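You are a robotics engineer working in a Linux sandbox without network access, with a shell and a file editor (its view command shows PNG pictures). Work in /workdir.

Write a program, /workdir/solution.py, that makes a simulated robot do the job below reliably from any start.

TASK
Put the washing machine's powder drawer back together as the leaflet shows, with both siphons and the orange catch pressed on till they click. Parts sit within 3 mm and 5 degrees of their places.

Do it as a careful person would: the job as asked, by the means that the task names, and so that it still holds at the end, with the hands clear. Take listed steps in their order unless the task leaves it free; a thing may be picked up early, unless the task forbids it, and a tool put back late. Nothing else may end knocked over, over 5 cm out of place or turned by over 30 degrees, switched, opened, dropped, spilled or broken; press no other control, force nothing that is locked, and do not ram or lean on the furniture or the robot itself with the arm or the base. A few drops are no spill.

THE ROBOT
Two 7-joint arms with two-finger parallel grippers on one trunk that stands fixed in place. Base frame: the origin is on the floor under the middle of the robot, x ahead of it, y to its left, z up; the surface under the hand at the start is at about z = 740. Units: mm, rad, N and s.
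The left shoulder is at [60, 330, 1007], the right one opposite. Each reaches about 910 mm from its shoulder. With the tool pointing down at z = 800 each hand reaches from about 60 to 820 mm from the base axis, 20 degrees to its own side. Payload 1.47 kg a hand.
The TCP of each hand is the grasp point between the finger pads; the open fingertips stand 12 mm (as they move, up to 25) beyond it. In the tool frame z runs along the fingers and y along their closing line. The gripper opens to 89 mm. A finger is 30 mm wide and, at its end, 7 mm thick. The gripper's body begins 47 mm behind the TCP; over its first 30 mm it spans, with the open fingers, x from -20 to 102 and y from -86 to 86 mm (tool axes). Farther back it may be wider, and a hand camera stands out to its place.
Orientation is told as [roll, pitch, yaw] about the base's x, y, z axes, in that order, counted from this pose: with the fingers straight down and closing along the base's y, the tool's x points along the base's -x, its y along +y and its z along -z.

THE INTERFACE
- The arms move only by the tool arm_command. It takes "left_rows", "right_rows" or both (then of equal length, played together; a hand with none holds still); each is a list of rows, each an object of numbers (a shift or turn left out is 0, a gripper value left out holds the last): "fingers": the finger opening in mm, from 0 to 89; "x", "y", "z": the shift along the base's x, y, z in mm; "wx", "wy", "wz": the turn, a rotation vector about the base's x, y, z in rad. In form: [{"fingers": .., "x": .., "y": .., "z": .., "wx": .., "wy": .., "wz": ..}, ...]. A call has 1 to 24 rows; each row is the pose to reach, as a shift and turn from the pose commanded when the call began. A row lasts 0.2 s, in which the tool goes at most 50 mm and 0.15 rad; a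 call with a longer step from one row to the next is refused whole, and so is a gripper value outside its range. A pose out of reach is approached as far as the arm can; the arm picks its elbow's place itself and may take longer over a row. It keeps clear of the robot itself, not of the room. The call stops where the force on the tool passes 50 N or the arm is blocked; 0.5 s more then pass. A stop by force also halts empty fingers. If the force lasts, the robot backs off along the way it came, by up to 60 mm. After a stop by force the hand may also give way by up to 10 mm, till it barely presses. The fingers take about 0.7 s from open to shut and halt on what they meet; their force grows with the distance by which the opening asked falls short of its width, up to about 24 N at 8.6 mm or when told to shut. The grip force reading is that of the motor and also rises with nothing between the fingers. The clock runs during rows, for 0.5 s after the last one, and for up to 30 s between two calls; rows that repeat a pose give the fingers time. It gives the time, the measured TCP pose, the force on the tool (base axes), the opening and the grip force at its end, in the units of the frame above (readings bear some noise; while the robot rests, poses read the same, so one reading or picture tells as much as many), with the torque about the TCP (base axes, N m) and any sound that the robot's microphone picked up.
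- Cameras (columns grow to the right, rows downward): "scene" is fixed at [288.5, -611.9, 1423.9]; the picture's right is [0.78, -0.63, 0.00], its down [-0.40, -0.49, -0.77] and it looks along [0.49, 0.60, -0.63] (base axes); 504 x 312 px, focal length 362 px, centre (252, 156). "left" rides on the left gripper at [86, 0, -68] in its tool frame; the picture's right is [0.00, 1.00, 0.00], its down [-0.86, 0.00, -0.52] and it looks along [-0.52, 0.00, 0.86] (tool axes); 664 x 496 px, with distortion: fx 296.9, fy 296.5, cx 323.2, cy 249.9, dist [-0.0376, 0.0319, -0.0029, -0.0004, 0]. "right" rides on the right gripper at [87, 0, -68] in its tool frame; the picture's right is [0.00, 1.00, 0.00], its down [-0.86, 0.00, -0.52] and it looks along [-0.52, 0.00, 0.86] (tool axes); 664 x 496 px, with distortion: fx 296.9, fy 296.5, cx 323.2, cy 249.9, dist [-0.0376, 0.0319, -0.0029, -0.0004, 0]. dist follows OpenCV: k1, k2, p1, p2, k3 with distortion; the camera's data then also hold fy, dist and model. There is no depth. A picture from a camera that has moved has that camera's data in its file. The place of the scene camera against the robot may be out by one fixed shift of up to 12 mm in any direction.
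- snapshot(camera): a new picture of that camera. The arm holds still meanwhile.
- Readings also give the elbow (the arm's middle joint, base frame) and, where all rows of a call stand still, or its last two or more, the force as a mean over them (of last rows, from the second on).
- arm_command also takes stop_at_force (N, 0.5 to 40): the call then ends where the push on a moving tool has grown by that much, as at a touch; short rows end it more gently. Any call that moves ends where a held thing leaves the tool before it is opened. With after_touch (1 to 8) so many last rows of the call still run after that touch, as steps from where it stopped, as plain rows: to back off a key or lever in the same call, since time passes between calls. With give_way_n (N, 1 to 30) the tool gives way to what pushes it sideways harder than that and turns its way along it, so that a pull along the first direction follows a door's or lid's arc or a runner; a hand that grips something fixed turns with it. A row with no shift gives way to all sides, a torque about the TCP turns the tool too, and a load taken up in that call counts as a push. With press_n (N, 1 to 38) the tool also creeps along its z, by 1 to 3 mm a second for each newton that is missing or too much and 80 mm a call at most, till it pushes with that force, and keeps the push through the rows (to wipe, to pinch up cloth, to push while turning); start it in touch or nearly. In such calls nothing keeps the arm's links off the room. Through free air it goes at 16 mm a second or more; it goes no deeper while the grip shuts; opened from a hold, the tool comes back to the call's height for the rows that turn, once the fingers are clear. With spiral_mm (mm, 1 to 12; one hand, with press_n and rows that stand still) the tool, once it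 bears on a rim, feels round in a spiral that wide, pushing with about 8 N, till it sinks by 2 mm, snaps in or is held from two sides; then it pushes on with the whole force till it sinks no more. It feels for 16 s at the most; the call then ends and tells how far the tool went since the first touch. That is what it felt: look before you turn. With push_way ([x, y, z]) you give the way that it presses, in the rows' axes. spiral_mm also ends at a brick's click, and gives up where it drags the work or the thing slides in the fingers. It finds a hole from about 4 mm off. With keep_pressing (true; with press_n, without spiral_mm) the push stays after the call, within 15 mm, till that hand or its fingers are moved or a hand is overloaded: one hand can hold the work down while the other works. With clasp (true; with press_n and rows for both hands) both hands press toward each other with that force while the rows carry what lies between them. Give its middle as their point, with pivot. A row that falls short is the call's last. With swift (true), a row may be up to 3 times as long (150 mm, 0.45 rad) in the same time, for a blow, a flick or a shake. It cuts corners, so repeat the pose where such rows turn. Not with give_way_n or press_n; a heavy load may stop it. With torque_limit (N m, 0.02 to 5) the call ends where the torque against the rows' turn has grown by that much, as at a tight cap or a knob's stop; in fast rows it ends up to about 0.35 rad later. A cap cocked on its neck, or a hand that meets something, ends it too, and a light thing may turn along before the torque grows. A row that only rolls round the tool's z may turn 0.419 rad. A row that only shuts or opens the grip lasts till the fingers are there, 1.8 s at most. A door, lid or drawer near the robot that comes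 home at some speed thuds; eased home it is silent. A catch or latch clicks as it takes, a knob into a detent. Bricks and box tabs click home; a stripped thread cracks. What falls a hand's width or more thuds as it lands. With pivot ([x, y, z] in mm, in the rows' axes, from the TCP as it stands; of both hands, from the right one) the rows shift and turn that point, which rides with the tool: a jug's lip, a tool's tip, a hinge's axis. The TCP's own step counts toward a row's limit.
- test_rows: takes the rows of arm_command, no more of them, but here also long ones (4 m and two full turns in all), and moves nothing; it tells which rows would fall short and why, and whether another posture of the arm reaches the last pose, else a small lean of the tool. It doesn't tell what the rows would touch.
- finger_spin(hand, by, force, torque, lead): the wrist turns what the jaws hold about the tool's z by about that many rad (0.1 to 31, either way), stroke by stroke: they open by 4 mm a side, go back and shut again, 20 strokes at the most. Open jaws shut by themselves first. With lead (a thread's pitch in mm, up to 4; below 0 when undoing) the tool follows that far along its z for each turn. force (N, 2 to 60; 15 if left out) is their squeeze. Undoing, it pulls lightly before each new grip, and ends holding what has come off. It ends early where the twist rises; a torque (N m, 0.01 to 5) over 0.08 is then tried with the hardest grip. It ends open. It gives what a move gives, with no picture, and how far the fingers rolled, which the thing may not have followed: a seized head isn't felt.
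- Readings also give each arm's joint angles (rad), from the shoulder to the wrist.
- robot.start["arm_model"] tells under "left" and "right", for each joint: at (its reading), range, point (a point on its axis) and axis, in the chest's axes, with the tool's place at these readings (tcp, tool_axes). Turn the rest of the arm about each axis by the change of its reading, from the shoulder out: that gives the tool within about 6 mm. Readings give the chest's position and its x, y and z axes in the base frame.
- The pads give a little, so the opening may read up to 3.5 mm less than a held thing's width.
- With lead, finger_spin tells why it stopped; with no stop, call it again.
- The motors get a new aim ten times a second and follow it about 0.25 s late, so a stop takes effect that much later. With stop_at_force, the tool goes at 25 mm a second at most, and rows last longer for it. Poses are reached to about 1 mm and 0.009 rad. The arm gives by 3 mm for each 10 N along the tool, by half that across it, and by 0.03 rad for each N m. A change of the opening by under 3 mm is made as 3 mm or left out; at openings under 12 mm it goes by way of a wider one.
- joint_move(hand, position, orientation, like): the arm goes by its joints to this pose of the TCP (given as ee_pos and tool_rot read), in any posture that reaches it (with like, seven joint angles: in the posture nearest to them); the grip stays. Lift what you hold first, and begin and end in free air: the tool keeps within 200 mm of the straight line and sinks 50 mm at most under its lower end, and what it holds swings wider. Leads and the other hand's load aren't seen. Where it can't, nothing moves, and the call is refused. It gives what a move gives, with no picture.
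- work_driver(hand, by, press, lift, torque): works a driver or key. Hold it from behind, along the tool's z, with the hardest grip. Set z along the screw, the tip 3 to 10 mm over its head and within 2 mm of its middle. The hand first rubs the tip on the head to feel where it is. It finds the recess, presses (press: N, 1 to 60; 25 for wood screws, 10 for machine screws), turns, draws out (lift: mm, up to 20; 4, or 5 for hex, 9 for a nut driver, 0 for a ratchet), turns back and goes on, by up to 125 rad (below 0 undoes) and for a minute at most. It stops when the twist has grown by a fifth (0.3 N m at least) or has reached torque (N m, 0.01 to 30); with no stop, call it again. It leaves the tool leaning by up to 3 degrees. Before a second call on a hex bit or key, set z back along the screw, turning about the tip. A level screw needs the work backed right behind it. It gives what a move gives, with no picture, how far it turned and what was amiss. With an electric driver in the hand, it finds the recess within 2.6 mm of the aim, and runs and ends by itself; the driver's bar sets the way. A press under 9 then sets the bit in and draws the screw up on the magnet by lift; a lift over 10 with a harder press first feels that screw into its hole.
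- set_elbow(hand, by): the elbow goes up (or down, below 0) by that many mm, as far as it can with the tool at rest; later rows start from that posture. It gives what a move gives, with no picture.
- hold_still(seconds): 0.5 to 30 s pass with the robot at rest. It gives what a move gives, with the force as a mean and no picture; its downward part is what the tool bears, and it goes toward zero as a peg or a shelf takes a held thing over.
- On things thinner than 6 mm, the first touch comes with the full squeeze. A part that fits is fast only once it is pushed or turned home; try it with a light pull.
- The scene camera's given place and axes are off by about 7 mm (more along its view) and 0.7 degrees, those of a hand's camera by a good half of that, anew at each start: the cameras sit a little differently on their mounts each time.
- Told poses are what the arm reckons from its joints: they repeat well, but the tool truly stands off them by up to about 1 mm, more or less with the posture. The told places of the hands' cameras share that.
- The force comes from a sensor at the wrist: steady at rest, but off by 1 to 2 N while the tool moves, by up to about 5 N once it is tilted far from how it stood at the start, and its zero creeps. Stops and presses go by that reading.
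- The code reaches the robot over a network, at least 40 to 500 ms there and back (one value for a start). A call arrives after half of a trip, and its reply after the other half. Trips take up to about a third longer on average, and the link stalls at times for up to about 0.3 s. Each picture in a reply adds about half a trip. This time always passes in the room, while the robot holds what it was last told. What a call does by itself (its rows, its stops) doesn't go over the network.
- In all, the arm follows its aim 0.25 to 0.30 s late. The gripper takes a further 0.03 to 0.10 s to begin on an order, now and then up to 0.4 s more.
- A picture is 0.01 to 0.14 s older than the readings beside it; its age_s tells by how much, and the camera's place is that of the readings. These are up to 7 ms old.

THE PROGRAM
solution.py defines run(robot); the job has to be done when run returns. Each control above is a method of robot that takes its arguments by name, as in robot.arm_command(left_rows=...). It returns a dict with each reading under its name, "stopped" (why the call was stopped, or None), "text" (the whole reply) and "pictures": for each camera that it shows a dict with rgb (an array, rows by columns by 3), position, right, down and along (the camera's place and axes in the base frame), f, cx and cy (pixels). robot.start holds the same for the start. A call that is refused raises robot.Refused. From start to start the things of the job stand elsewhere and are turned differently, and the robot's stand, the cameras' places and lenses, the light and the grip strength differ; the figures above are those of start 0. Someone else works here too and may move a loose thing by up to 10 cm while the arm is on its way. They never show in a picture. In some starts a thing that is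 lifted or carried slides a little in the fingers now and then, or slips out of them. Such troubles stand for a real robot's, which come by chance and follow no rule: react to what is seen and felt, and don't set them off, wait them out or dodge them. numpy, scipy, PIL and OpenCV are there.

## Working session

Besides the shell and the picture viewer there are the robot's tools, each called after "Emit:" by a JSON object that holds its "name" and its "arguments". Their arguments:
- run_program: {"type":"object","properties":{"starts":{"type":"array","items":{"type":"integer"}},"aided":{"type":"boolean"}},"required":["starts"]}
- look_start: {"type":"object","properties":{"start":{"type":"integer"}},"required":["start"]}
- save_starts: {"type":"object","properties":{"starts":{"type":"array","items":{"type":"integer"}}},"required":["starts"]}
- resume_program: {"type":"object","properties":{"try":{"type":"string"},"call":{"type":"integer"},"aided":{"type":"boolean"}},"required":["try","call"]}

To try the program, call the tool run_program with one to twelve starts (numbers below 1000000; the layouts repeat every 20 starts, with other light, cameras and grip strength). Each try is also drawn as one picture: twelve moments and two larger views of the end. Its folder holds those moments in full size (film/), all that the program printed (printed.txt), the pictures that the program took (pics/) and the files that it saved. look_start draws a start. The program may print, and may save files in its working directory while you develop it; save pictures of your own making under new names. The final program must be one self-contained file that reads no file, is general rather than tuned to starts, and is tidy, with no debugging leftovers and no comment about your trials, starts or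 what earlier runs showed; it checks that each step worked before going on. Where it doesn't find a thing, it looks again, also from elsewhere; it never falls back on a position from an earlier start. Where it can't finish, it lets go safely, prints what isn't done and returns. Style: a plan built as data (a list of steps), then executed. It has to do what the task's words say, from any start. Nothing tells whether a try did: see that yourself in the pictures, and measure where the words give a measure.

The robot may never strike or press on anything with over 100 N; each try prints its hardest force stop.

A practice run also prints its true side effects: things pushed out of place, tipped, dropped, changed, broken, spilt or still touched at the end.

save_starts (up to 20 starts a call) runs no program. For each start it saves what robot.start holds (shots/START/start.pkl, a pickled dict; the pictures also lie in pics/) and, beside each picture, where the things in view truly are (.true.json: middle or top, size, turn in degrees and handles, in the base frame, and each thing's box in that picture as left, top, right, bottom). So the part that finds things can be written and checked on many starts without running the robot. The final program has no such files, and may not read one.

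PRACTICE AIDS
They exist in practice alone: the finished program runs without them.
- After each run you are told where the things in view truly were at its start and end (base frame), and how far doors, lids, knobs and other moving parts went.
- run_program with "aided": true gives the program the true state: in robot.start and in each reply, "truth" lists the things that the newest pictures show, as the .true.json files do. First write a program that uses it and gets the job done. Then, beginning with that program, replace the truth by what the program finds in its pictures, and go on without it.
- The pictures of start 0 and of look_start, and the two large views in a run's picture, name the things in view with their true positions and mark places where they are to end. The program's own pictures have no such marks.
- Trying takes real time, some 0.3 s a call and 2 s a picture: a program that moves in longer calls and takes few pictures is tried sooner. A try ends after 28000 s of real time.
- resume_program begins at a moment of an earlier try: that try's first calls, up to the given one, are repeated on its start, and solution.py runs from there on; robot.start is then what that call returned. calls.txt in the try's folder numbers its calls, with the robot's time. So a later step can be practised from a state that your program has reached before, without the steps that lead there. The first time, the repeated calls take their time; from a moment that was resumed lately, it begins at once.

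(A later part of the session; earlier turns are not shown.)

```bash
cd /workdir && cat runs/035_start312/printed.txt && head -60 runs/035_start312/calls.txt | cut -c1-220; echo; cat runs/035_start314/printed.txt | cut -c1-250
```

```text
Trying to bring the drawer within reach: the powder drawer has moved
Trying to bring the drawer within reach: the left hand stopped: stopped in row 4 (right hand): the force on the tool passed its limit at 72 N (the readings are from after the stop) (hand on the other arm); the commanded pose is now the measured one
The drawer is back together.
1 1.1 s arm_command
2 2.4 s arm_command
3 6.9 s joint_move
4 8.2 s arm_command
5 8.5 s snapshot
6 11.6 s arm_command
7 12.0 s snapshot
8 15.0 s arm_command
9 15.4 s snapshot
10 17.6 s arm_command
11 21.9 s joint_move
12 23.2 s arm_command
13 23.5 s snapshot
14 25.7 s arm_command
15 26.0 s snapshot
16 28.3 s arm_command
17 28.6 s snapshot
18 30.6 s arm_command
19 53.6 s arm_command
20 57.7 s arm_command
21 58.0 s snapshot
22 59.8 s arm_command
23 62.0 s arm_command
24 64.0 s joint_move
25 65.2 s arm_command
26 65.6 s snapshot
27 67.4 s arm_command
28 68.5 s arm_command
29 69.5 s arm_command
30 71.2 s joint_move
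31 72.5 s arm_command
32 72.8 s snapshot
33 75.2 s arm_command
34 75.5 s snapshot
35 77.9 s arm_command
36 78.2 s snapshot
37 80.4 s arm_command
38 83.3 s joint_move
39 85.1 s arm_command
40 85.4 s snapshot
41 87.6 s arm_command
42 87.9 s snapshot
43 90.4 s arm_command
44 90.7 s snapshot
45 92.9 s arm_command
46 101.7 s arm_command
47 105.6 s arm_command
48 106.0 s snapshot
49 109.5 s arm_command
50 111.0 s arm_command
51 115.3 s arm_command
52 119.3 s arm_command
53 120.8 s arm_command
54 122.9 s arm_command
55 127.0 s arm_command
56 130.6 s arm_command
57 131.0 s snapshot
58 136.5 s arm_command
59 136.8 s snapshot
60 141.2 s arm_command

Trying to fit the lane divider: the lane divider slipped out of the left hand
Trying to fit the lane divider: the powder drawer has been moved
Trying to fit the lane divider: the powder drawer has been moved
Trying to fit the lane divider: the powder drawer has been moved
Trying to fit the lane divider: the powder drawer has been moved
Trying to fit the lane divider: the powder drawer has been moved
Trying to fit the lane divider: the powder drawer has been moved
Trying to fit the lane divider: the lane divider slipped out of the left hand
Trying to fit the lane divider: the powder drawer has been moved
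Trying to fit the lane divider: the powder drawer has been moved
Trying to fit the lane divider: the powder drawer has been moved
Trying to fit the bleach siphon: the bleach siphon slipped out of the left hand
Trying to fit the bleach siphon: the bleach siphon slipped out of the right hand
Trying to fit the bleach siphon: the bleach siphon has moved
Trying to fit the bleach siphon: the powder drawer has been moved
Trying to fit the bleach siphon: the bleach siphon slipped out of the right hand
Trying to fit the bleach siphon: the blue tray has been moved
Trying to fit the bleach siphon: the left hand stopped: stopped in row 4 (right hand): the force on the tool passed its limit at 59 N (the readings are from after the stop) (hand on the other arm); the commanded pose is now the measured one
Trying to fit the bleach siphon: the left hand stopped: stopped in row 2 (left hand): the force on the tool passed its limit at 61 N (the readings are from after the stop) (hand on the other arm); the commanded pose is now the measured one
Trying to fit the bleach siphon: the left hand stopped: stopped in row 3 (right hand): the force on the tool passed its limit at 52 N (the readings are from after the stop) (hand on the other arm); the commanded pose is now the measured one
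Trying to fit the bleach siphon: it found no way there; nothing moved
Trying to fit the bleach siphon: it found no way there; nothing moved
Trying to fit the bleach siphon: the left hand stopped: stopped in row 6 (left hand): the force on the tool passed its limit at 50 N (the readings are from after the stop); the commanded pose is now the measured one
Trying to fit the bleach siphon: it found no way there; nothing moved
Trying to fit the bleach siphon: it found no way there; nothing moved
Not done: fit the bleach siphon; fit the dosing insert; fit the softener lid; fit the release catch; fit the drawer front; check the whole drawer; take the hands clear
```

```bash
cd /workdir && cat src/10_geometry.py src/30_hand.py
```

```text
"""Puts a washing machine's powder drawer back together.

Every thing is a model of boxes and edges. Its pose comes from laying those edges on the pictures of
the hand cameras, and its boxes tell where fingers fit. The plan at the end of the file lists the steps.
"""
from dataclasses import dataclass, field
from functools import cache, cached_property, partial
from itertools import product

import cv2
import numpy as np
from scipy.spatial import cKDTree
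from scipy.spatial.transform import Rotation

# ---------------------------------------------------------------- rigid poses (4 x 4, mm), single or stacked

TABLE_Z = 740.0
TRAY_Z = TABLE_Z + 4
inv = np.linalg.inv
norm = np.linalg.norm


def pose(at=(0, 0, 0), turn=(0, 0, 0)):
    at, turn = np.broadcast_arrays(np.asarray(at, float), np.asarray(turn, float))
    T = np.tile(np.eye(4), (*at.shape[:-1], 1, 1))
    T[..., :3, :3] = Rotation.from_rotvec(turn.reshape(-1, 3).copy()).as_matrix().reshape(*at.shape, 3)
    T[..., :3, 3] = at
    return T


def shift(x=0.0, y=0.0, z=0.0):
    return pose(np.stack(np.broadcast_arrays(x, y, z), -1))


def spin(angle, axis=2):
    return pose(turn=np.multiply.outer(angle, np.eye(3)[axis]))


def apply(T, points):
    """Points (n x 3) under each of the poses, or one point under one pose."""
    moved_points = np.atleast_2d(points) @ np.swapaxes(T[..., :3, :3], -1, -2) + T[..., None, :3, 3]
    return moved_points if np.ndim(points) > 1 else moved_points[..., 0, :]


def turn_of(T):
    return Rotation.from_matrix(T[..., :3, :3]).as_rotvec()


def yaw_of(T):
    return np.arctan2(T[..., 1, 0] - T[..., 0, 1], T[..., 0, 0] + T[..., 1, 1])


def lean_of(T):
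    return np.arccos(np.clip(T[..., 2, 2], -1, 1))


def wrap(angle):
    return (angle + np.pi) % (2 * np.pi) - np.pi


def unit(vector):
    return vector / (norm(vector, axis=-1, keepdims=True) + 1e-9)


def heading(angle):
    return np.stack([np.cos(angle), np.sin(angle), np.zeros_like(angle)], -1)


def facing(z, x, at=(0, 0, 0)):
    """The pose whose z axis runs along z, with its x axis as near to x as can be."""
    z, x = np.broadcast_arrays(unit(z), x)
    y, T = unit(np.cross(z, x)), pose(np.zeros(z.shape) + at)
    T[..., :3, :3] = np.stack([np.cross(y, z), y, z], -1)
    return T


def turns(count):
    return np.arange(count) * 2 * np.pi / count


DOWN = spin(np.pi, 1)  # the tool pointing straight down
DIRECTIONS = np.array([np.sqrt(1 - z * z) * heading(2.39996 * k) + (0, 0, z)
                       for k, z in enumerate(np.linspace(-0.99, 0.99, 120))])

# ---------------------------------------------------------------- solids and shapes


class Solid:
    """Boxes (x0, x1, y0, y1, z0, z1) along the axes of one frame."""

    def __init__(self, boxes):
        self.lo, self.hi = np.array(boxes, float).reshape(-1, 3, 2).transpose(2, 0, 1)
        self.centres, self.halves = (self.lo + self.hi) / 2, (self.hi - self.lo) / 2
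        self.corners = np.concatenate([np.where(c, self.lo, self.hi) for c in np.ndindex(2, 2, 2)])
        self.bounds = np.array([np.where(c, self.lo.min(0), self.hi.max(0)) for c in np.ndindex(2, 2, 2)])
        self.middle, self.radius = self.bounds.mean(0), norm(np.ptp(self.bounds, axis=0)) / 2

    @cached_property
    def hull(self):
        return Solid(np.transpose([self.lo.min(0), self.hi.max(0)]))

    def lowest(self, poses):
        return (poses[..., 2, :3] @ self.corners.T).min(-1) + poses[..., 2, 3]

    def contains(self, points):
        return ((self.lo <= points[:, None]) & (points[:, None] <= self.hi)).all(2).any(1)

    def hides(self, eye, points):
        ray = (points - eye)[:, None]
        ray = np.where(np.abs(ray) < 1e-9, 1e-9, ray)
        a, b = (self.lo - eye) / ray, (self.hi - eye) / ray
        enter, leave = np.minimum(a, b).max(2), np.maximum(a, b).min(2)
        return ((enter < leave) & (enter < 1) & (leave > 0)).any(1)

    def gaps(self, other, poses):
        """The gap to another solid at each of its poses in this one's frame; below 0 they overlap."""
        gaps = norm(apply(poses, other.middle) - self.middle, axis=1) - self.radius - other.radius
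        for fixed in (self.hull, self):
            near = np.flatnonzero(gaps < 30)
            for chunk in np.array_split(near, len(near) // 200 + 1):
                gaps[chunk] = fixed.separations(other, poses[chunk])
        return gaps

    def separations(self, other, poses):
        turn = poses[:, :3, :3]
        axes = np.swapaxes(turn, 1, 2)
        crossed = np.cross(np.eye(3)[:, None], axes[:, None]).reshape(-1, 9, 3)
        crossed = np.where(norm(crossed, axis=2, keepdims=True) > 0.01, unit(crossed), (0, 0, 1))
        axes = np.concatenate([np.broadcast_to(np.eye(3), axes.shape), axes, crossed], 1)
        between = (axes @ np.swapaxes(apply(poses, other.centres), 1, 2))[..., None] - (axes @ self.centres.T)[:, :, None]
        reach = (np.abs(axes @ turn) @ other.halves.T)[..., None] + (np.abs(axes) @ self.halves.T)[:, :, None]
        return (np.abs(between) - reach).max(1).min((1, 2))


class Sketch:
    """Collects the boxes of a thing and points along its edges, step mm apart."""

    def __init__(self, step):
        self.step, self.rows, self.boxes = step, [], []

    def fractions(self, length):
        n = int(length / self.step + 0.63)
        return (np.arange(n) + 0.5) / max(n, 1)

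    def edge(self, points, face_a, face_b, smooth=False):
        faces = [np.broadcast_to(f, points.shape) for f in (face_a, face_b)]
        self.rows.append(np.hstack([points, *faces, np.tile((smooth, self.step), (len(points), 1))]))

    def loop(self, x0, x1, y0, y1, z, r=0.0, up=1, out=1):
        """A level rectangle with corners of radius r."""
        hubs = np.array([[x1 - r, y1 - r, z], [x0 + r, y1 - r, z], [x0 + r, y0 + r, z], [x1 - r, y0 + r, z]])
        for k in range(4):
            arc = heading((k + self.fractions(r * np.pi / 2)) * np.pi / 2)
            self.edge(hubs[k] + r * arc, (0, 0, up), arc * out)
            side, run = heading((k + 1) * np.pi / 2), hubs[(k + 1) % 4] - hubs[k]
            self.edge(hubs[k] + r * side + self.fractions(norm(run))[:, None] * run, (0, 0, up), side * out)
        return hubs

    def ring(self, x, y, r, z):
        self.loop(x - r, x + r, y - r, y + r, z, r)
        return self

    def block(self, x0, x1, y0, y1, z0, z1, r=0.0, wall=0.0, floor=0.0, foot=True):
        """An upright prism; with a wall thickness, a frame; with a floor too, an open tub."""
        hubs = self.loop(x0, x1, y0, y1, z1, r)
        if foot:
            self.loop(x0, x1, y0, y1, z0, r, up=-1)
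        facets = 8 if r else 1
        drop = self.fractions(z1 - z0)[:, None] * (0, 0, z0 - z1)
        for k in range(4 * facets):
            a, mid, b = heading((k + np.array([0, 0.5, 1])) * np.pi / 2 / facets)
            self.edge(hubs[k // facets] + r * mid + drop, a, b, r > 0)
        if wall:
            self.loop(x0 + wall, x1 - wall, y0 + wall, y1 - wall, z1, max(r - wall, 0), out=-1)
            xa, xb, ya, yb = x0 + 0.3 * r, x1 - 0.3 * r, y0 + 0.3 * r, y1 - 0.3 * r
            self.boxes += [(x0, x0 + wall, ya, yb, z0, z1), (x1 - wall, x1, ya, yb, z0, z1),
                           (xa, xb, y0, y0 + wall, z0, z1), (xa, xb, y1 - wall, y1, z0, z1)]
            self.boxes += [(xa, xb, ya, yb, z0, z0 + floor)] if floor else []
        else:
            insets = ((0.03, 0.76), (0.3, 0.3), (0.76, 0.03)) if r else ((0, 0),)
            self.boxes += [(x0 + a * r, x1 - a * r, y0 + b * r, y1 - b * r, z0, z1) for a, b in insets]
        return self

    def rod(self, x, y, r, z0, z1, foot=True):
        return self.block(x - r, x + r, y - r, y + r, z0, z1, r, foot=foot)

    def shape(self):
        return Shape(self.boxes, np.vstack(self.rows))


class Shape(Solid):
    """A solid with the edges that a camera sees of it: none that lie inside it or flush between two boxes."""

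    def __init__(self, boxes, rows):
        super().__init__(boxes)
        self.boxes, self.rows = np.array(boxes), rows
        P, a, b = rows[:, :3], rows[:, 3:6], rows[:, 6:9]
        past_a, past_b, past_both = (self.contains(P + 0.3 * d) for d in (a - b, b - a, a + b))
        real = np.where(past_both, past_a != past_b, past_a == past_b)
        outward = np.where((past_both & past_a)[:, None], b - a, np.where((past_both & past_b)[:, None], a - b, a + b))
        self.points, self.lifted, self.face_a, self.face_b = P[real], (P + 0.25 * outward)[real], a[real], b[real]
        self.along, self.smooth, self.spacing = unit(np.cross(a, b))[real], rows[real, 9] > 0, rows[real, 10]

    def plus(self, other, at):
        """This shape with another one fixed to it."""
        return Shape(np.vstack([self.boxes, other.boxes + np.repeat(at, 2)]),
                     np.vstack([self.rows, other.rows + np.pad(at, (0, 8))]))

    def visible(self, eye):
        """Indices of the edge points that show from the eye."""
        ray = eye - self.points
        a, b = (ray * self.face_a).sum(1) > 0, (ray * self.face_b).sum(1) > 0
        index = np.flatnonzero(np.where(self.smooth, a != b, a | b))
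        return index[~self.hides(eye, self.lifted[index])]

    @cached_property
    def filling(self):
        """Points spread through the inside."""
        rng, volume = np.random.default_rng(0), self.halves.prod(1)
        box = rng.choice(len(volume), 24, p=volume / volume.sum())
        return self.centres[box] + self.halves[box] * rng.uniform(-0.8, 0.8, (24, 3))

    @cached_property
    def outlines(self):
        """For each of DIRECTIONS, edge points spread evenly over the outline seen from there."""
        table = []
        for direction in DIRECTIONS:
            index = self.visible(self.middle + (300 + 2 * self.radius) * direction)
            run = np.cumsum(self.spacing[index] * norm(np.cross(self.along[index], direction), axis=1))
            table.append(index[np.searchsorted(run, (np.arange(40) + 0.5) / 40 * run[-1])])
        return np.array(table)


LANE_Y = 31.75


def drawer_shape():
    """The origin is under the middle of its body; x runs toward the rail for the front."""
    s = Sketch(4).block(-124.8, 124.8, -64.75, 64.75, 0, 49.7, r=5, wall=2.5, floor=3.7, foot=False)
    s.block(-99, 122.3, -1.4, 1.4, 2.5, 49.8, foot=False)
    s.boxes.append((63, 66, -62, -1.4, 0, 25))
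    s.step = 2.5
    s.block(-124.9, -99, -11.9, 11.9, 44.8, 49.8, foot=False)
    s.loop(-115.85, -108.15, -5.85, 5.85, 58.1)
    s.boxes.append((-116, -108, -6, 6, 49.8, 58))
    s.block(124.8, 129.1, -29.8, 29.8, 8, 49.8, foot=False).block(129.2, 133.3, -40, 40, 8, 47.3)
    for x, side in ((-5, 1), (-30, -1)):
        for lane_edge, (x0, x1) in product(((1.4, 6.1), (57.5, 62.25)), ((2.5, 5.8), (-5.8, -2.5))):
            s.block(x + x0, x + x1, *sorted(np.multiply(lane_edge, side)), 2.5, 42.3, foot=False)
    for x in (-60, 40):
        s.step = 3
        s.ring(x, LANE_Y, 15, 4).rod(x, LANE_Y, 11.5, 2.5, 8, foot=False)
        s.step = 1.5
        s.rod(x, LANE_Y, 4.05, 8, 40.1, foot=False).ring(x, LANE_Y, 2.9, 40.1)
    return s.shape()


def plate_shape(notch=0.0):
    s = Sketch(1.5).block(-2.05, 2.05, -29.5, 29.5, 0.4 + notch, 43.8)
    if notch:
        s.block(-2.05, 2.05, -29.5, -12, 0.4, 0.4 + notch).block(-2.05, 2.05, 12, 29.5, 0.4, 0.4 + notch)
    return s.block(-1.9, 1.9, -11.3, 11.3, 43.8, 61.4, foot=False).shape()


def siphon_shape():
    return Sketch(1.5).rod(0, 0, 10.5, 0.3, 37.5).ring(0, 0, 10.6, 34).shape()


def insert_shape():
    s = Sketch(2).block(-27.45, 27.45, -29.2, 29.2, 0.9, 39.7, r=4.3, wall=2.45, floor=2.45)
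    s.block(-2, 2, -26.75, 26.75, 3.35, 39.7, foot=False)
    return s.block(-2, 2, -12.4, 12.4, 39.7, 63.1, foot=False).shape()


def lid_shape():
    s = Sketch(2).block(-54.9, 54.9, -31.5, 31.5, 8, 10.8).rod(0, 0, 14.5, 10.8, 24).ring(0, 0, 11, 24.35)
    return s.block(-53.3, 53.3, -28.85, 28.85, 0, 8).shape()


def catch_shape():
    return Sketch(1.2).block(-10.05, 10.05, -12, 12, 0, 13.7).shape()


def front_shape():
    s = Sketch(2.5).block(-1.7, 10, -84.7, 84.7, 1.2, 70.8, r=1.5).block(-10.35, -1.7, -46, 46, 49, 54.6)
    s.block(9, 10.4, -50, 50, 10, 31.3)
    return s.block(-10.35, -1.7, -46, -30.9, 2.7, 49).block(-10.35, -1.7, 30.9, 46, 2.7, 49).shape()


def tray_shape(half_depth, holders):
    s = Sketch(4).block(-120, 120, -half_depth, half_depth, 0, 10, r=12, wall=2.5, floor=4, foot=False)
    s.step = 6
    for x, y, half_x, half_y, top in holders:
        s.block(x - half_x, x + half_x, y - half_y, y + half_y, 4, top, wall=2)
    return s.shape()


def tip_depth(opening):
    """How far the fingertips stand beyond the TCP."""
    return np.interp(opening, (0, 12, 22, 35, 50, 70, 89), (24.5, 25.2, 25.2, 24.4, 22.5, 18.6, 12.3))


def finger_boxes(opening, margin=0.0):
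    tip, y = tip_depth(opening), opening / 2
    links = [(15, y, y + 7.5, tip - 40, tip), (9, y, y + 12.7, tip - 40, tip - 12), (16.5, y - 1, y + 14.5, tip - 56, tip - 38),
             (9, y, y + 23, -60, tip - 47), (9, y, y + 48, -60, tip - 53), (17, min(y, 10), y + 15, -60, tip - 54)]
    boxes = [(-x, x, *sorted((side * y0, side * y1)), z0, z1) for x, y0, y1, z0, z1 in links for side in (-1, 1)]
    return np.array(boxes + [(-21, 38, -86, 86, -77, -47)]) + np.tile((-margin, margin), 3)


@cache
def gripper(opening, wider):
    """The fingers as they sweep between two openings, the gripper's body, its camera and the wrist."""
    a, b = finger_boxes(opening), finger_boxes(wider)
    body = [(-38, 38, -86, 86, -110, -77), (30, 112, -24, 24, -115, -47), (-50, 50, -60, 60, -150, -110),
            (-72, 72, -72, 72, -310, -150)]
    return Solid(np.vstack([np.where([True, False] * 3, np.minimum(a, b), np.maximum(a, b)), body]))


FOREARM = Solid([(-x, x, -y, y, -58, 350) for x, y in ((58, 24), (44, 44), (24, 58))])

# ---------------------------------------------------------------- the hands

OUT_OF_REACH = "out of reach"


class Trouble(Exception):
    """Something did not go as it should."""


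class Hopeless(Trouble):
    """Trying again would not help."""


class Hand:
    """One arm with its gripper, its camera and what it holds."""

    def __init__(self, robot, name):
        self.robot, self.name, self.side = robot, name, 1 if name == "left" else -1
        self.reading, self.mount_error = robot.start, np.eye(4)
        self.load, self.grip, self.snaps = None, None, 0
        self.T = self.read_pose()
        self.mounts = [inv(self.T) @ View(robot.start["pictures"][name], self).told]
        joints = np.array(robot.start["arm_model"][name]["point"]) + robot.start["chest position"]
        self.shoulder = joints[0]
        self.upper_arm, self.forearm = norm(joints[3] - joints[0]), norm(joints[5] - joints[3])
        wrist = apply(inv(self.T), joints[5])
        self.wrist_back, self.wrist_aside = -wrist[2], norm(wrist[:2])
        self.yaw = self.unwrapped_yaw(self.T)

    def read(self, what):
        return self.reading[f"{self.name}_{what}"]

    def read_pose(self):
        return pose(self.read("ee_pos"), Rotation.from_euler("xyz", self.read("tool_rot")).as_rotvec()) @ DOWN

    @property
    def opening(self):
        return self.read("width")

    @property
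    def solid(self):
        return gripper(round(self.opening), round(self.opening))

    @property
    def wound(self):
        """Whether the arm has strayed far from its posture with the elbow up."""
        swing, lift, twist, _, roll = self.read("joint angles")[:5]
        swivel = abs(swing + self.side * self.bearing(self.T))
        return swivel > (1.4 if lift > 0 else 0.9) or abs(twist) > 2.1 or abs(roll) > 1.3

    @property
    def mount(self):
        """The camera's told place in the tool frame, as a mean over all pictures."""
        mounts = np.array(self.mounts)
        return pose(mounts[:, :3, 3].mean(0), Rotation.from_matrix(mounts[:, :3, :3]).mean().as_rotvec())

    # ---- the arm's posture at poses of the tool, taking the elbow to be up

    def wrist(self, T):
        along = T[..., :3, 2]
        behind = T[..., :3, 3] - self.wrist_back * along
        return behind + self.wrist_aside * unit(np.cross(along, np.cross(self.shoulder - behind, along)))

    def forearm_pose(self, T):
        wrist = self.wrist(T)
        span = norm(self.shoulder - wrist, axis=-1)
        cosine = (span ** 2 + self.forearm ** 2 - self.upper_arm ** 2) / (2 * span * self.forearm)
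        return facing(self.shoulder - wrist, (0, 0, 1), wrist) @ spin(np.arccos(cosine.clip(-1, 1)), 1)

    def spare_reach(self, T):
        return self.upper_arm + self.forearm - norm(self.wrist(T) - self.shoulder, axis=-1)

    def bearing(self, T):
        out = T[..., :3, 3] - 0.5 * self.wrist_back * T[..., :3, 2] - self.shoulder
        return np.arctan2(out[..., 1], out[..., 0])

    def wrist_roll(self, T):
        """The last joint's angle: 0 in the middle of its range, about pi at its stops."""
        return wrap(yaw_of(T @ DOWN) - self.bearing(T) - np.pi)

    def unwrapped_yaw(self, T):
        return self.bearing(T) + self.wrist_roll(T) + np.pi

    def strain(self, T, max_lean=1.1):
        """How awkward the poses are; infinite beyond the arm's range."""
        spare, lean = self.spare_reach(T), lean_of(T @ DOWN)
        roll = np.abs(self.wrist_roll(T)) + 0.7 * lean
        cost = (45 - spare).clip(0) + 3 * roll + 25 * (roll - 2.1).clip(0) + 25 * lean + 25 * lean ** 2
        cramped = (spare > 390) | (self.wrist(T)[..., 0] < 170)
        return np.where((spare > 10) & ~cramped & (roll < 2.7) & (lean < max_lean), cost, np.inf)

    def raised(self, T, height):
        """The pose lifted to at least that height, and drawn in where it would be out of reach."""
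        T = shift(z=max(height - T[2, 3], 0)) @ T
        return pose(unit(self.shoulder - self.wrist(T)) * (1, 1, 0) * 1.2 * max(6 - self.spare_reach(T), 0)) @ T

    def aimed(self, spot, distance, yaw, slant):
        """The tool's pose whose camera looks at a spot along yaw, slant rad off straight down."""
        mount = self.mount
        T = spin(yaw) @ spin(np.arcsin(-mount[0, 2]) - slant, 1) @ DOWN
        camera = T @ mount
        T[..., :3, 3] = spot - np.asarray(distance)[..., None] * camera[..., :3, 2] - camera[..., :3, 3]
        return T

    # ---- moving

    def path(self, waypoints, step, turn_step, start=None):
        """Poses and yaws along straight lines through the waypoints, turning the way that the wrist allows."""
        T, yaw = (self.T, self.yaw) if start is None else (start, self.yaw)
        poses, yaws = [], []
        for goal in waypoints:
            nearest = yaw + wrap(yaw_of(goal @ DOWN) - yaw)
            goal_yaw = nearest if abs(nearest - yaw) < 0.1 else self.unwrapped_yaw(goal)
            lean, goal_lean = turn_of(T @ DOWN @ spin(-yaw)), turn_of(goal @ DOWN @ spin(-goal_yaw))
            way, turn = goal[:3, 3] - T[:3, 3], np.hypot(goal_yaw - yaw, norm(goal_lean - lean))
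            n = int(max(norm(way) / step, turn / turn_step)) + 1
            t = np.arange(1, n + 1)[:, None] / n
            yaws.append(yaw + t[:, 0] * (goal_yaw - yaw))
            poses.append(pose(T[:3, 3] + t * way, lean + t * (goal_lean - lean)) @ spin(yaws[-1]) @ DOWN)
            T, yaw = goal, goal_yaw
        return np.concatenate(poses), np.concatenate(yaws)

    def rows(self, poses):
        turned = [np.zeros(3)]
        for turn in turn_of(poses @ inv(self.T)):
            turned.append(min(turn, turn - 2 * np.pi * unit(turn), key=lambda r: norm(r - turned[-1])))
        table = np.hstack([poses[:, :3, 3] - self.T[:3, 3], turned[1:]])
        return [dict(zip(("x", "y", "z", "wx", "wy", "wz"), row)) for row in table.tolist()]

    def can_follow(self, waypoints):
        rows = self.rows(self.path(waypoints, 200, 0.6)[0][:24])
        return "fall short" not in self.robot.test_rows(**{f"{self.name}_rows": rows})["text"]

    def arrive(self, T, yaw):
        self.T, self.yaw = T, yaw + wrap(yaw_of(T @ DOWN) - yaw)
        if self.load:
            self.load.T = T @ inv(self.grip["G"])

    def command(self, rows, **options):
        self.reading = self.robot.arm_command(**{f"{self.name}_rows": rows}, **options)
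        self.snaps += any(word in str(self.reading.get("heard")) for word in ("snap", "click"))
        return self.reading

    def move(self, *waypoints, fingers=None, step=None, rest=0, **options):
        """Goes through the waypoints. Returns why it stopped short, or None."""
        poses, yaws = self.path(waypoints, step or (16 if self.load else 40), 0.1 if self.load else 0.13)
        poses, yaws = (np.concatenate([a, a[-1:].repeat(rest, 0)]) for a in (poses, yaws))
        for leg in np.array_split(np.arange(len(poses)), (len(poses) + 23) // 24):
            rows = self.rows(poses[leg])
            if fingers is not None:
                rows[0]["fingers"] = float(fingers)
            reply = self.command(rows, **options)
            stop = reply["stopped"] or (OUT_OF_REACH if OUT_OF_REACH in reply["text"] else None)
            if stop or "press_n" in options:
                reached = self.read_pose()
                self.arrive(reached, yaws[leg][norm(poses[leg] - reached, axis=(1, 2)).argmin()])
            else:
                self.arrive(poses[leg[-1]], yaws[leg[-1]])
            self.check_load()
            if stop:
                return stop
        return None

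    def go(self, *waypoints, **options):
        stop = self.move(*waypoints, **options)
        if stop:
            raise Trouble(f"the {self.name} hand stopped: {stop}")

    def check_load(self):
        if self.load and ("left the tool" in self.reading["text"] or self.opening < 0.4 * self.grip["width"]):
            load, self.load = self.load, None
            load.lost = True
            raise Trouble(f"the {load.name} slipped out of the {self.name} hand")

    def unfold(self, target):
        """Goes to the target by the joints, into the posture with the elbow up."""
        like = [-self.side * self.bearing(target), 0.2, 0, 1.5, 0, 1.2, self.side * self.wrist_roll(target)]
        self.reading = self.robot.joint_move(
            hand=self.name, position=target[:3, 3].tolist(), like=[float(q) for q in like],
            orientation=Rotation.from_matrix((target @ DOWN)[:3, :3]).as_euler("xyz").tolist())
        self.arrive(self.read_pose(), self.unwrapped_yaw(target))

    def set_fingers(self, opening):
        self.command([{"fingers": float(opening)}])

    def close_on(self, thing, grip):
        self.set_fingers(0)
        if not grip["width"] - min(4.5, 0.6 * grip["width"]) < self.opening < grip["width"] + 2.5:
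            self.set_fingers(grip["opening"])
            thing.lost = True
            raise Trouble(f"the {self.name} hand missed the {thing.name}")
        self.load, self.grip = thing, grip.copy()
        self.arrive(self.T, self.yaw)

    def let_go(self, back=50):
        self.load = None
        self.set_fingers(self.grip["opening"])
        self.move(self.raised(self.T @ shift(z=-back), 0), step=10)

    def look(self):
        """Takes a picture; the camera's told place also gives the tool's pose more finely than its reading."""
        view = View(self.robot.snapshot(camera=self.name)["pictures"][self.name], self)
        self.mounts.append(inv(self.read_pose()) @ view.told)
        self.arrive(view.told @ inv(self.mount), self.yaw)
        view.screens.append((self.T, Solid(finger_boxes(self.opening, margin=0.7))))
        return view
```

```bash
cd /workdir && cat src/50_workplace.py
```

```text
# ---------------------------------------------------------------- looking about and getting about

LIKELY, SURE = 0.45, 0.58  # scores of sightings
NEARBY = (2.5, 2.5, 1.5, 0.02, 0.02, 0.06)  # how far a part may be from where it was last seen
CLEAR_Z = TABLE_Z + 77     # above everything loose, wherever it stands
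SAG = 15                   # how far a carried part may slide down in the fingers unnoticed
PARKING_SPACE = Solid([(-200, 150, -130, 130, -340, 50)])


class Workplace:
    """What the robot knows of the things on the table, and how it comes to know it."""

    def __init__(self, robot):
        self.robot, self.hands = robot, [Hand(robot, "left"), Hand(robot, "right")]
        self.drawer, self.trays, self.bystanders = make_drawer(), make_trays(), make_bystanders()
        self.parts = make_parts(*self.trays)
        self.overviews, self.drawer_then, self.random = [], None, np.random.default_rng(0)

    @property
    def things(self):
        return [self.drawer, *self.trays, *(part for part in self.parts if not part.fitted)]

    def goal(self, part):
        return self.drawer.T @ pose(part.place)

    def count_in(self, part, fitted=True):
        """From now on the part is a piece of the drawer, or else a thing of its own again."""
        part.fitted, part.T = fitted, self.goal(part)
        self.drawer.assemble(drawer_shape(), [piece for piece in self.parts if piece.fitted])

    def other(self, hand):
        return self.hands[hand is self.hands[0]]

    def holder(self, thing):
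        return next((hand for hand in self.hands if hand.load is thing), None)

    def known(self, *but):
        return [(thing.T, thing.shape) for thing in self.things if not thing.lost and thing not in but]

    def scenery(self):
        return [(thing.T, thing.shape) for thing in self.bystanders if not thing.lost]

    def obstacles(self, *but):
        return self.known(*but) + [(thing.T, room) for thing, room in self.bystanders.items() if not thing.lost]

    def arm(self, hand):
        return [(hand.T, hand.solid), (hand.forearm_pose(hand.T), FOREARM)]

    def surroundings(self, hand, *but):
        """What is in a hand's way while the other one is parked."""
        return self.obstacles(*but) + [(self.parking(self.other(hand)), PARKING_SPACE)]

    def room(self, hand, poses, fingers=None):
        """At each pose of the tool: the least gap round the arm and its load, and the height of their lowest point."""
        obstacles = self.obstacles(hand.load) + self.arm(self.other(hand))
        solid = hand.solid if fingers is None else gripper(round(hand.opening), fingers)
        moving = [(solid, poses), (FOREARM, hand.forearm_pose(poses))]
        if hand.load:
            moving += [(hand.load.shape, shift(z=-sag) @ poses @ inv(hand.grip["G"])) for sag in (0, SAG)]
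        return (np.min([clearance(solid, at, obstacles) for solid, at in moving], 0),
                np.min([solid.lowest(at) for solid, at in moving], 0))

    # ---- moving through free air

    def route(self, hand, *targets, fingers=None):
        """Waypoints to the last target: up as far as is needed, across, and down. None where there is no way."""
        height = TABLE_Z
        while height < TABLE_Z + 420:
            start, *rest = (hand.raised(T, height) for T in (hand.T, *targets))
            gap, lowest = self.room(hand, np.concatenate([[start], hand.path(rest, 20, 0.15, start)[0]]), fingers)
            if gap.min() > 8 and lowest.min() > CLEAR_Z - 1:
                waypoints = [start, *rest, targets[-1]]
                lean = max(lean_of(T @ DOWN) for T in waypoints)
                return waypoints if lean < 0.35 or hand.can_follow(waypoints) else None
            height = max(height, min(T[2, 3] for T in (start, *rest))) + max(CLEAR_Z - lowest.min(), 0 if gap.min() > 8 else 12)
        return None

    def travel(self, hand, *targets, fingers=None):
        """Goes to the last target by way of the others. Returns whether there was a way."""
        waypoints = self.route(hand, *targets, fingers=fingers)
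        if waypoints:
            if fingers is not None and hand.solid.lowest(hand.T) < CLEAR_Z - 1:
                hand.go(waypoints[0])
            stop = hand.move(*waypoints, fingers=fingers, rest=1)
            if stop and stop != OUT_OF_REACH:
                raise Trouble(f"the {hand.name} hand stopped: {stop}")
        return bool(waypoints) and not stop

    def parking(self, hand):
        y = np.mean([tray.T[1, 3] for tray in self.trays]) + 420 * hand.side
        return shift(560, y, 1000) @ spin(np.pi) @ DOWN

    def is_parked(self, hand):
        return norm(hand.T - self.parking(hand)) < 40

    def park(self, hand):
        wound = hand.wound
        if not self.is_parked(hand) and not self.travel(hand, self.parking(hand)):
            hand.move(hand.raised(hand.T, 1100))
            hand.unfold(self.parking(hand))
        elif (wound or hand.wound) and not hand.load:
            hand.unfold(self.parking(hand))

    def make_way(self, hand):
        """Parks the other hand, and unwinds this one's arm where it needs that."""
        self.park(self.other(hand))
        if hand.wound and not hand.load:
            self.park(hand)

    def call(self, spot):
        """The free hand best placed for a spot; the other one makes way."""
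        hand = min((hand for hand in self.hands if not hand.load),
                   key=lambda hand: norm((spot - hand.shoulder)[:2]) + 90 * self.is_parked(hand))
        self.make_way(hand)
        return hand

    # ---- taking pictures

    def look(self, hand):
        view, other = hand.look(), self.other(hand)
        view.screens += [(other.T, Solid(finger_boxes(other.opening, margin=1))), *self.arm(other)]
        view.bystanders = self.scenery()
        return view

    def look_at(self, hand, points, distance, count, *but):
        """Views of the points from directions that differ and in which little hides them."""
        centre, views, other = points.mean(0), [], self.other(hand)
        farther, yaw, slant = np.array(list(product((0, 45, 110), turns(16), (0.2, 0.5, 0.8)))).T
        poses = hand.aimed(centre, distance + farther, yaw, slant)
        eyes = (poses @ hand.mount)[:, :3, 3]
        cost = 0.4 * hand.strain(poses) + 0.3 * farther + 25 * np.abs(slant - 0.55) + self.random.uniform(0, 3, len(poses))
        gap, lowest = self.room(hand, poses, 89)
        cost[(gap < 18) | (lowest < CLEAR_Z)] = np.inf
        screens = [(inv(T), solid) for T, solid in self.known(*but) + self.scenery() + self.arm(other)]
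        for k in np.flatnonzero(np.isfinite(cost)):
            cost[k] += 70 * np.any([solid.hides(apply(M, eyes[k]), apply(M, points)) for M, solid in screens], 0).mean()
        while len(views) < count:
            k = np.argmin(cost + 3 * np.abs(hand.unwrapped_yaw(poses) - hand.yaw))
            if np.isinf(cost[k]):
                break
            cost[k] = np.inf
            if self.travel(hand, poses[k], fingers=89):
                views.append(self.look(hand))
                angle = norm(unit(eyes - centre) - unit(eyes[k] - centre), axis=1)
                cost += 70 * np.exp(-(angle / 0.6) ** 2)
        return views

    def look_closely(self, hand, thing, count):
        points = apply(thing.T, thing.shape.filling)
        points += thing.centre - points.mean(0)
        return self.look_at(hand, points, 160 + 0.45 * thing.shape.radius, count, thing)

    def on_wood(self, points):
        """Which points of the table's plane the overviews show as bare table, or hide behind the drawer."""
        bare = np.zeros(len(points), bool)
        for view in self.overviews:
            light, wood = view.image[..., 1], view.masks["wood"]
            wood = wood & (light > 0.6 * np.median(light[wood]))
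            bare |= view.shows(points) & (view.at(wood, points) | ~view.shows(points, [self.drawer_then]))
        return bare

    # ---- finding things

    def survey(self):
        """Finds the drawer, the trays and what stands about, from high above."""
        jitter = self.random.uniform(-60, 60, 3) * (1, 1, 0) if self.overviews else 0
        free, batches = [hand for hand in self.hands if not hand.load], []
        for hand in self.hands:
            hand.go(hand.raised(hand.T, 1110))
        for hand in free:
            spots = np.array([(x, 210 * hand.side, TABLE_Z) for x in (430, 610, 790)]) + jitter
            poses = hand.aimed(spots, (460, 460, 540), np.full(3, np.pi), np.array((0.25, 0.25, -0.4)))
            hand.unfold(poses[0])
            batches.append([])
            for T in poses:
                hand.go(hand.raised(T, 0), fingers=89, rest=1)
                batches[-1].append(self.look(hand))
            hand.go(poses[0])
        self.overviews = sum(batches, [])
        for thing in (self.drawer, *self.trays, *self.bystanders):
            if thing.lost and not self.find_standing(thing, batches) and thing not in self.bystanders:
                raise Trouble(f"the {thing.name} is not to be seen")
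        self.drawer_then = self.drawer.T, self.drawer.shape.hull

    def find_standing(self, thing, batches):
        region = (200, -780, TABLE_Z), (1120, 780, TABLE_Z + thing.shape.bounds[:, 2].max())
        rest = shift(z=[TABLE_Z]) @ thing.stance
        sighting = max((find(thing, views, region, self.known(thing), rest) for views in batches), key=evidence)
        if thing.faces_work and (self.drawer.centre - sighting.T[:3, 3]) @ heading(yaw_of(sighting.T) + np.pi / 2) > 0:
            sighting.T = sighting.T @ inv(thing.stance) @ spin(np.pi) @ thing.stance
        return self.accept(thing, sighting, 0.34)

    def accept(self, thing, sighting, least=LIKELY):
        thing.lost = sighting.score < least or sighting.count < 50
        if not thing.lost:
            thing.T, thing.sought = self.settled(thing, sighting.T), False
        return not thing.lost

    def settled(self, thing, T):
        """The pose made level, and flush with the table or the floor under it, where it nearly is so."""
        if thing not in self.parts:
            return shift(*T[:2, 3], TABLE_Z) @ spin(yaw_of(T)) @ thing.stance
        T = thing.levelled(T)
        on_floor = any(under.covers(apply(T, [thing.shape.middle]))[0] for under in (self.drawer, *self.trays))
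        on_table = not self.drawer.covers(apply(T, thing.shape.points), 3).any()
        gap = thing.shape.lowest(T) - (TRAY_Z if on_floor else TABLE_Z) - 0.2
        return shift(z=-gap) @ T if np.abs(T[2, :3]).max() > 0.9999 and abs(gap) < 2.5 and (on_floor or on_table) else T

    def calibrate(self, hand):
        """Finds how the hand's camera sits on its mount, by looking at the drawer from all round."""
        self.make_way(hand)
        drawer = self.drawer
        views = self.look_closely(hand, drawer, 5)
        if not self.accept(drawer, calibrate(hand, drawer.shape, self.settled(drawer, drawer.T), views, self.known(drawer)), 0.52):
            hand.mount_error = np.eye(4)
            raise Trouble("the drawer is not where it was put")

    def take_stock(self, tray):
        """Finds the parts that stand on a tray."""
        views = self.look_at(self.call(tray.centre), apply(tray.T, tray.shape.bounds), 270, 3, tray)
        self.square_up(tray, views)
        corners = apply(tray.T, tray.shape.bounds)
        for part in sorted((part for part in self.parts if part.tray is tray), key=lambda part: part.colour == "grey"):
            region = corners.min(0), corners.max(0) + (0, 0, 60)
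            part.vague = not self.accept(part, find(part, views, region, self.known(part), shift(z=[TRAY_Z])), SURE)
            if part.lost:
                part.T = tray.T
        self.square_up(tray, views)

    def square_up(self, tray, views):
        """Tells which way round a tray lies, by what shows of its holders and by the parts they would run through."""
        def merit(sighting):
            return evidence(sighting) * footing(tray.shape, sighting.T[None], known, 2)[0]

        known = self.known(tray)
        sightings = (refit(tray, T, views, (8, 8, 0.5, 0.002, 0.002, 0.04), known) for T in tray.T @ spin(turns(4)))
        if not self.accept(tray, max(sightings, key=merit), 0.38):
            raise Trouble(f"the {tray.name} has been moved")

    def update(self, views, *but):
        """Corrects the poses of the things that the views show well, and notes which are gone."""
        for thing in self.things:
            if thing.lost or thing in but or self.holder(thing):
                continue
            known, points = self.known(thing), apply(thing.T, thing.shape.lifted[::7])
            near = [view for view in views if norm(view.camera[:3, 3] - thing.centre) < 290 + thing.shape.radius / 2]
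            shown = [view for view in near if view.shows(points, known).mean() > 0.4]
            if shown:
                sighting = refit(thing, thing.T, shown, (2, 2, 0.7, 0.004, 0.004, 2 / thing.shape.radius), known)
                if sighting.count > 60 and not 0.3 < sighting.score < (LIKELY if sighting.count > 600 else SURE):
                    self.accept(thing, sighting)
        for thing in (self.drawer, *self.trays):
            if thing.lost:
                raise Trouble(f"the {thing.name} has been moved")

    def seek(self, part, views, centre, reach):
        """The best sighting of a part, lying anyhow, within reach of a centre."""
        region = (*(centre[:2] - reach), TABLE_Z), (*(centre[:2] + reach), TABLE_Z + 110)
        rests = np.concatenate([part.rests(level, tipped) for level in (TABLE_Z, TRAY_Z) for tipped in (False, True)])
        sightings = [find(part, views, region, self.known(part), rests, tumbled=True)]
        if norm((self.goal(part)[:3, 3] - centre)[:2]) < reach:
            sightings.append(refit(part, self.goal(part), views, NEARBY, self.known(part)))
        return max(sightings, key=evidence)

    def examine(self, part):
        """Makes a part out from close by, where it is thought to be. Returns whether it is there."""
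        part.views = views = self.look_closely(self.call(part.centre), part, 3 if part.vague else 2)
        self.update(views, part)
        sighting = refit(part, part.T, views, NEARBY, self.known(part))
        if views and (part.vague or sighting.score < SURE):
            sighting = max(sighting, self.seek(part, views, part.centre, part.shape.radius + 20), key=evidence)
        part.vague = not self.accept(part, sighting)
        return not part.lost

    def locate(self, part, areas=12):
        """Examines a part; where it is not as last known, seeks it ever farther from there."""
        if not part.lost and self.examine(part):
            return True
        last = np.array([*part.centre[:2], TABLE_Z + 20])
        others = np.array(list(product((400, 590, 780), np.arange(-600, 601, 200), [TABLE_Z + 20])))
        for centre in [last, last, *others[np.argsort(norm(others - last, axis=1))]][:areas]:
            views = self.look_at(self.call(centre), centre + 70 * heading(turns(8)), 270, 3)
            self.update(views, part)
            part.vague = True
            if views and self.accept(part, self.seek(part, views, centre, 130), 0.35) and self.examine(part):
                return True
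        part.T, part.sought = pose(last - part.shape.middle), True
        return False
```

```bash
cd /workdir && ls runs/035_start312 runs/035_start312/film; ls runs/035_start312/pics | head -40; cat dev/spy.py; cat dev/brief.sh
```

```text
runs/035_start312:
calls.txt
film
film.png
pics
printed.txt
solution.py

runs/035_start312/film:
00_0s.png
01_54s.png
02_78s.png
03_123s.png
04_176s.png
05_230s.png
06_324s.png
07_405s.png
08_565s.png
09_785s.png
10_873s.png
11_1006s.png
000_left.json
000_left.png
000_right.json
000_right.png
000_scene.json
000_scene.png
006_left.json
006_left.png
008_left.json
008_left.png
011_left.json
011_left.png
017_right.json
017_right.png
019_right.json
019_right.png
022_right.json
022_right.png
027_right.json
027_right.png
034_left.json
034_left.png
041_left.json
041_left.png
043_left.json
043_left.png
046_left.json
046_left.png
051_right.json
051_right.png
053_right.json
053_right.png
056_right.json
056_right.png
061_right.json
061_right.png
074_left.json
074_left.png
076_left.json
076_left.png


# ================================================================ DEV ONLY
import pickle, time, traceback, builtins
WRIST=246.9,75.8; LIMIT=1500; LOG=[]; LF=open('log.txt','w'); DEPTH=[0]; S=type('S',(),dict(job=None,robot=None,truth={}))
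def note(*a): builtins.print('  '*DEPTH[0]+' '.join(str(x) for x in a),file=LF,flush=True)
def print(*a):
    note('PRINT',*a)
    if not a[0].startswith('Trying'): builtins.print(*[str(x)[:60] for x in a])
def fmt(T): return f"{T[:3,3].round(1)} {np.degrees(turn_of(T)).round(1)}"
class Spy:
    def __init__(s,r): s.r=r; s.start=r.start; s.Refused=r.Refused; s.n=0; s.last=r.start; s.t=0
    def __getattr__(s,k):
        def f(**kw):
            if s.n>LIMIT: raise KeyError('too long')
            s.n+=1; was=s.last; s.last=r=getattr(s.r,k)(**kw); s.t=r.get('t',s.t)
            for t in r.get('truth') or []: S.truth[t['name']]=t
            for x in r['text'].split('\n'):
                if x.startswith('heard') or 'stopped' in x and 'as was asked' not in x or 'out of reach' in x or 'short' in x or 'spiral_mm' in kw and not x.startswith(('left_','right_','chest','t:','left joints','right joints')): note('!!',s.n,x[:170])
            if k=='joint_move' and s.n>20: note('!! unfold',kw['hand'],np.round(was[kw['hand']+'_joint angles'],1),np.round(r[kw['hand']+'_joint angles'],1))
            return r
        return f
def name_of(x):
    if isinstance(x,(Thing,Hand)): return x.name
    if isinstance(x,Way): return f"<{x.action} {x.cost:.0f} {name_of(x.grip)} at {x.target[:3,3].round()}"+(f" next {name_of(x.next_grip)}" if x.next_grip is not None else '')+">"
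    if isinstance(x,np.void): return f"grip(w{x['width']:.0f}/{x['opening']:.0f} tip{apply(x['G'],(0,0,tip_depth(x['width']))).round()} z{x['G'][:3,2].round(2)} c{x['cost']:.0f})"
    if isinstance(x,(int,float,bool,np.bool_)): return str(x)
    if isinstance(x,Sighting): return f"{x.score:.2f}/{x.count}"
    return '.'
def where(t):
    if t.T is None: return '-'
    r=S.truth.get({'blue tray':'blue parts tray','teal tray':'teal parts tray','tub':'small washing tub','leaflet':'drawer leaflet'}.get(t.name,t.name)); s=f"{t.centre.round().astype(int)} lean {np.degrees(lean_of(t.T)):.0f} yaw {np.degrees(yaw_of(t.T)):.0f}"
    return s+(f" | err {(t.centre-r['centre']).round().astype(int)} {r['tilt']} {r['yaw']:.0f}" if r else '')
def trace(cls,name,after=None,before=True):
    old=getattr(cls,name)
    def new(self,*a,**k):
        if before: note(f"{name}({', '.join(name_of(x) for x in a)}) #{S.robot.n}",*[np.round(x.read('joint angles')[:3],1) for x in a if isinstance(x,Hand)])
        DEPTH[0]+=before
        try: r=old(self,*a,**k)
        finally: DEPTH[0]-=before
        if after: after(self,r,*a)
        return r
    setattr(cls,name,new)
for n in 'survey stage install examine put_aside set_down hand_over insert press take withdraw inspect free drag lift'.split():
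    if hasattr(Job,n): trace(Job,n)
trace(Job,'calibrate',lambda s,r,h:note('  mount',fmt(h.mount_error),'drawer',fmt(s.drawer.T)),False)
def quiet(r,t):
    if not r or 'update' not in [f.name for f in traceback.extract_stack()]: return False
    q=S.truth.get(t.name); return q is None or norm((t.centre-q['centre'])[:2])<3
trace(Job,'accept',lambda s,r,t,g,*a:quiet(r,t) or note('accept' if r else 'REJECT',t.name,name_of(g),where(t)),False)
trace(Job,'berth',lambda s,r:note('berth',fmt(r)),False)
trace(Job,'in_place',lambda s,r,p:norm(p.centre-apply(s.goal(p),p.shape.middle))<25 and note('in_place',r,fmt(shift(*-p.shape.middle)@inv(s.goal(p))@p.T@pose(p.shape.middle))),False)
trace(Job,'lower',lambda s,r,h,p,t:note('lower',r,fmt(inv(s.goal(p))@p.T)),False)
trace(Job,'route',lambda s,r,h,*a:r is None and note('NO ROUTE',h.name,fmt(a[-1]@DOWN)),False)
def _fd(old):
    def new(s,v,k):
        T=s.drawer.T; r=old(s,v,k); note('drawer by',v.hand.name,name_of(r),fmt(inv(T)@r.T)); return r
    return new
Job.follow_drawer=_fd(Job.follow_drawer)
def _rg(old):
    def new(s,h,vs):
        G=h.grip['G'].copy(); S.fits=[]; r=old(s,h,vs); F=shift(z=tip_depth(h.opening)-6); note('regauge',r,S.fits[:1],max(S.fits),fmt(inv(F)@inv(h.grip['G'])@G@F)); return r
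    return new
Job.regauge=_rg(Job.regauge); S.fits=[]
_fit=fit
def fit(*a,**k):
    r=_fit(*a,**k); S.fits.append(name_of(r)); return r
def _look(s,v,h):
    LOG.append(dict(tag=' '.join(f.name for f in traceback.extract_stack() if f.name not in('new','<module>'))[-70:],hand=h.name,pic=S.robot.last['pictures'][h.name],tool=h.T.copy(),mount_error=h.mount_error.copy(),screens=[(T,x.lo,x.hi) for T,x in v.screens],truth=S.robot.last.get('truth'),
        things={t.name:t.T for t in [s.drawer,*s.trays,*s.parts,*s.bystanders]},lost=[t.name for t in s.things if t.lost],fitted=[p.name for p in s.parts if p.fitted],call=S.robot.n))
trace(Job,'look',_look,False)
_run=run
def run(robot):
    np.set_printoptions(suppress=True,linewidth=200); S.robot=Spy(robot)
    if robot.start['t']>1:
        for h in ('left','right'): robot.start['pictures'][h]=robot.snapshot(camera=h)['pictures'][h]
        def init(self,r,n,old=Hand.__init__): old(self,r,n); self.wrist_back,self.wrist_aside=WRIST
        Hand.__init__=init
    try: _run(S.robot)
    except Exception as e: note(traceback.format_exc()); builtins.print('CRASH',repr(e)[:100])
    try:
        S.robot.n=0; S.robot.snapshot(camera='scene'); q=S.truth.get('powder drawer')
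        if q:
            D=shift(*q['centre'][:2],740)@spin(np.radians(q['yaw']))@shift(-4.15)
            note('FINAL',*[f"{p.name[-6:]}:{(apply(inv(D),S.truth[p.name]['centre'])-p.place-p.shape.middle).round().astype(int)}t{S.truth[p.name]['tilt']}" for p in make_parts(None,None) if p.name in S.truth])
    finally: note('END t',S.robot.t,'cpu',time.process_time(),'pics',len(LOG)); pickle.dump(LOG,open('out.pkl','wb'))
#!/bin/bash
# the notable lines of run logs
for d in "$@"; do echo "== $d"; grep -E 'PRINT|FINAL|END|NO ROUTE|REJECT|!!|hand_over|set_down|put_aside|Error|File|accept (leaflet|tub)|lower False|regauge False|in_place False' /workdir/runs/$d/log.txt | grep -v -E 'heard: snap|first touch|it sank and' | sed 's/^ *//; s/Trying to //' | cut -c1-${W:-170} | uniq -c | sed 's/^ *1 //' | (head -${N:-22}; echo ...; tail -3); done
```

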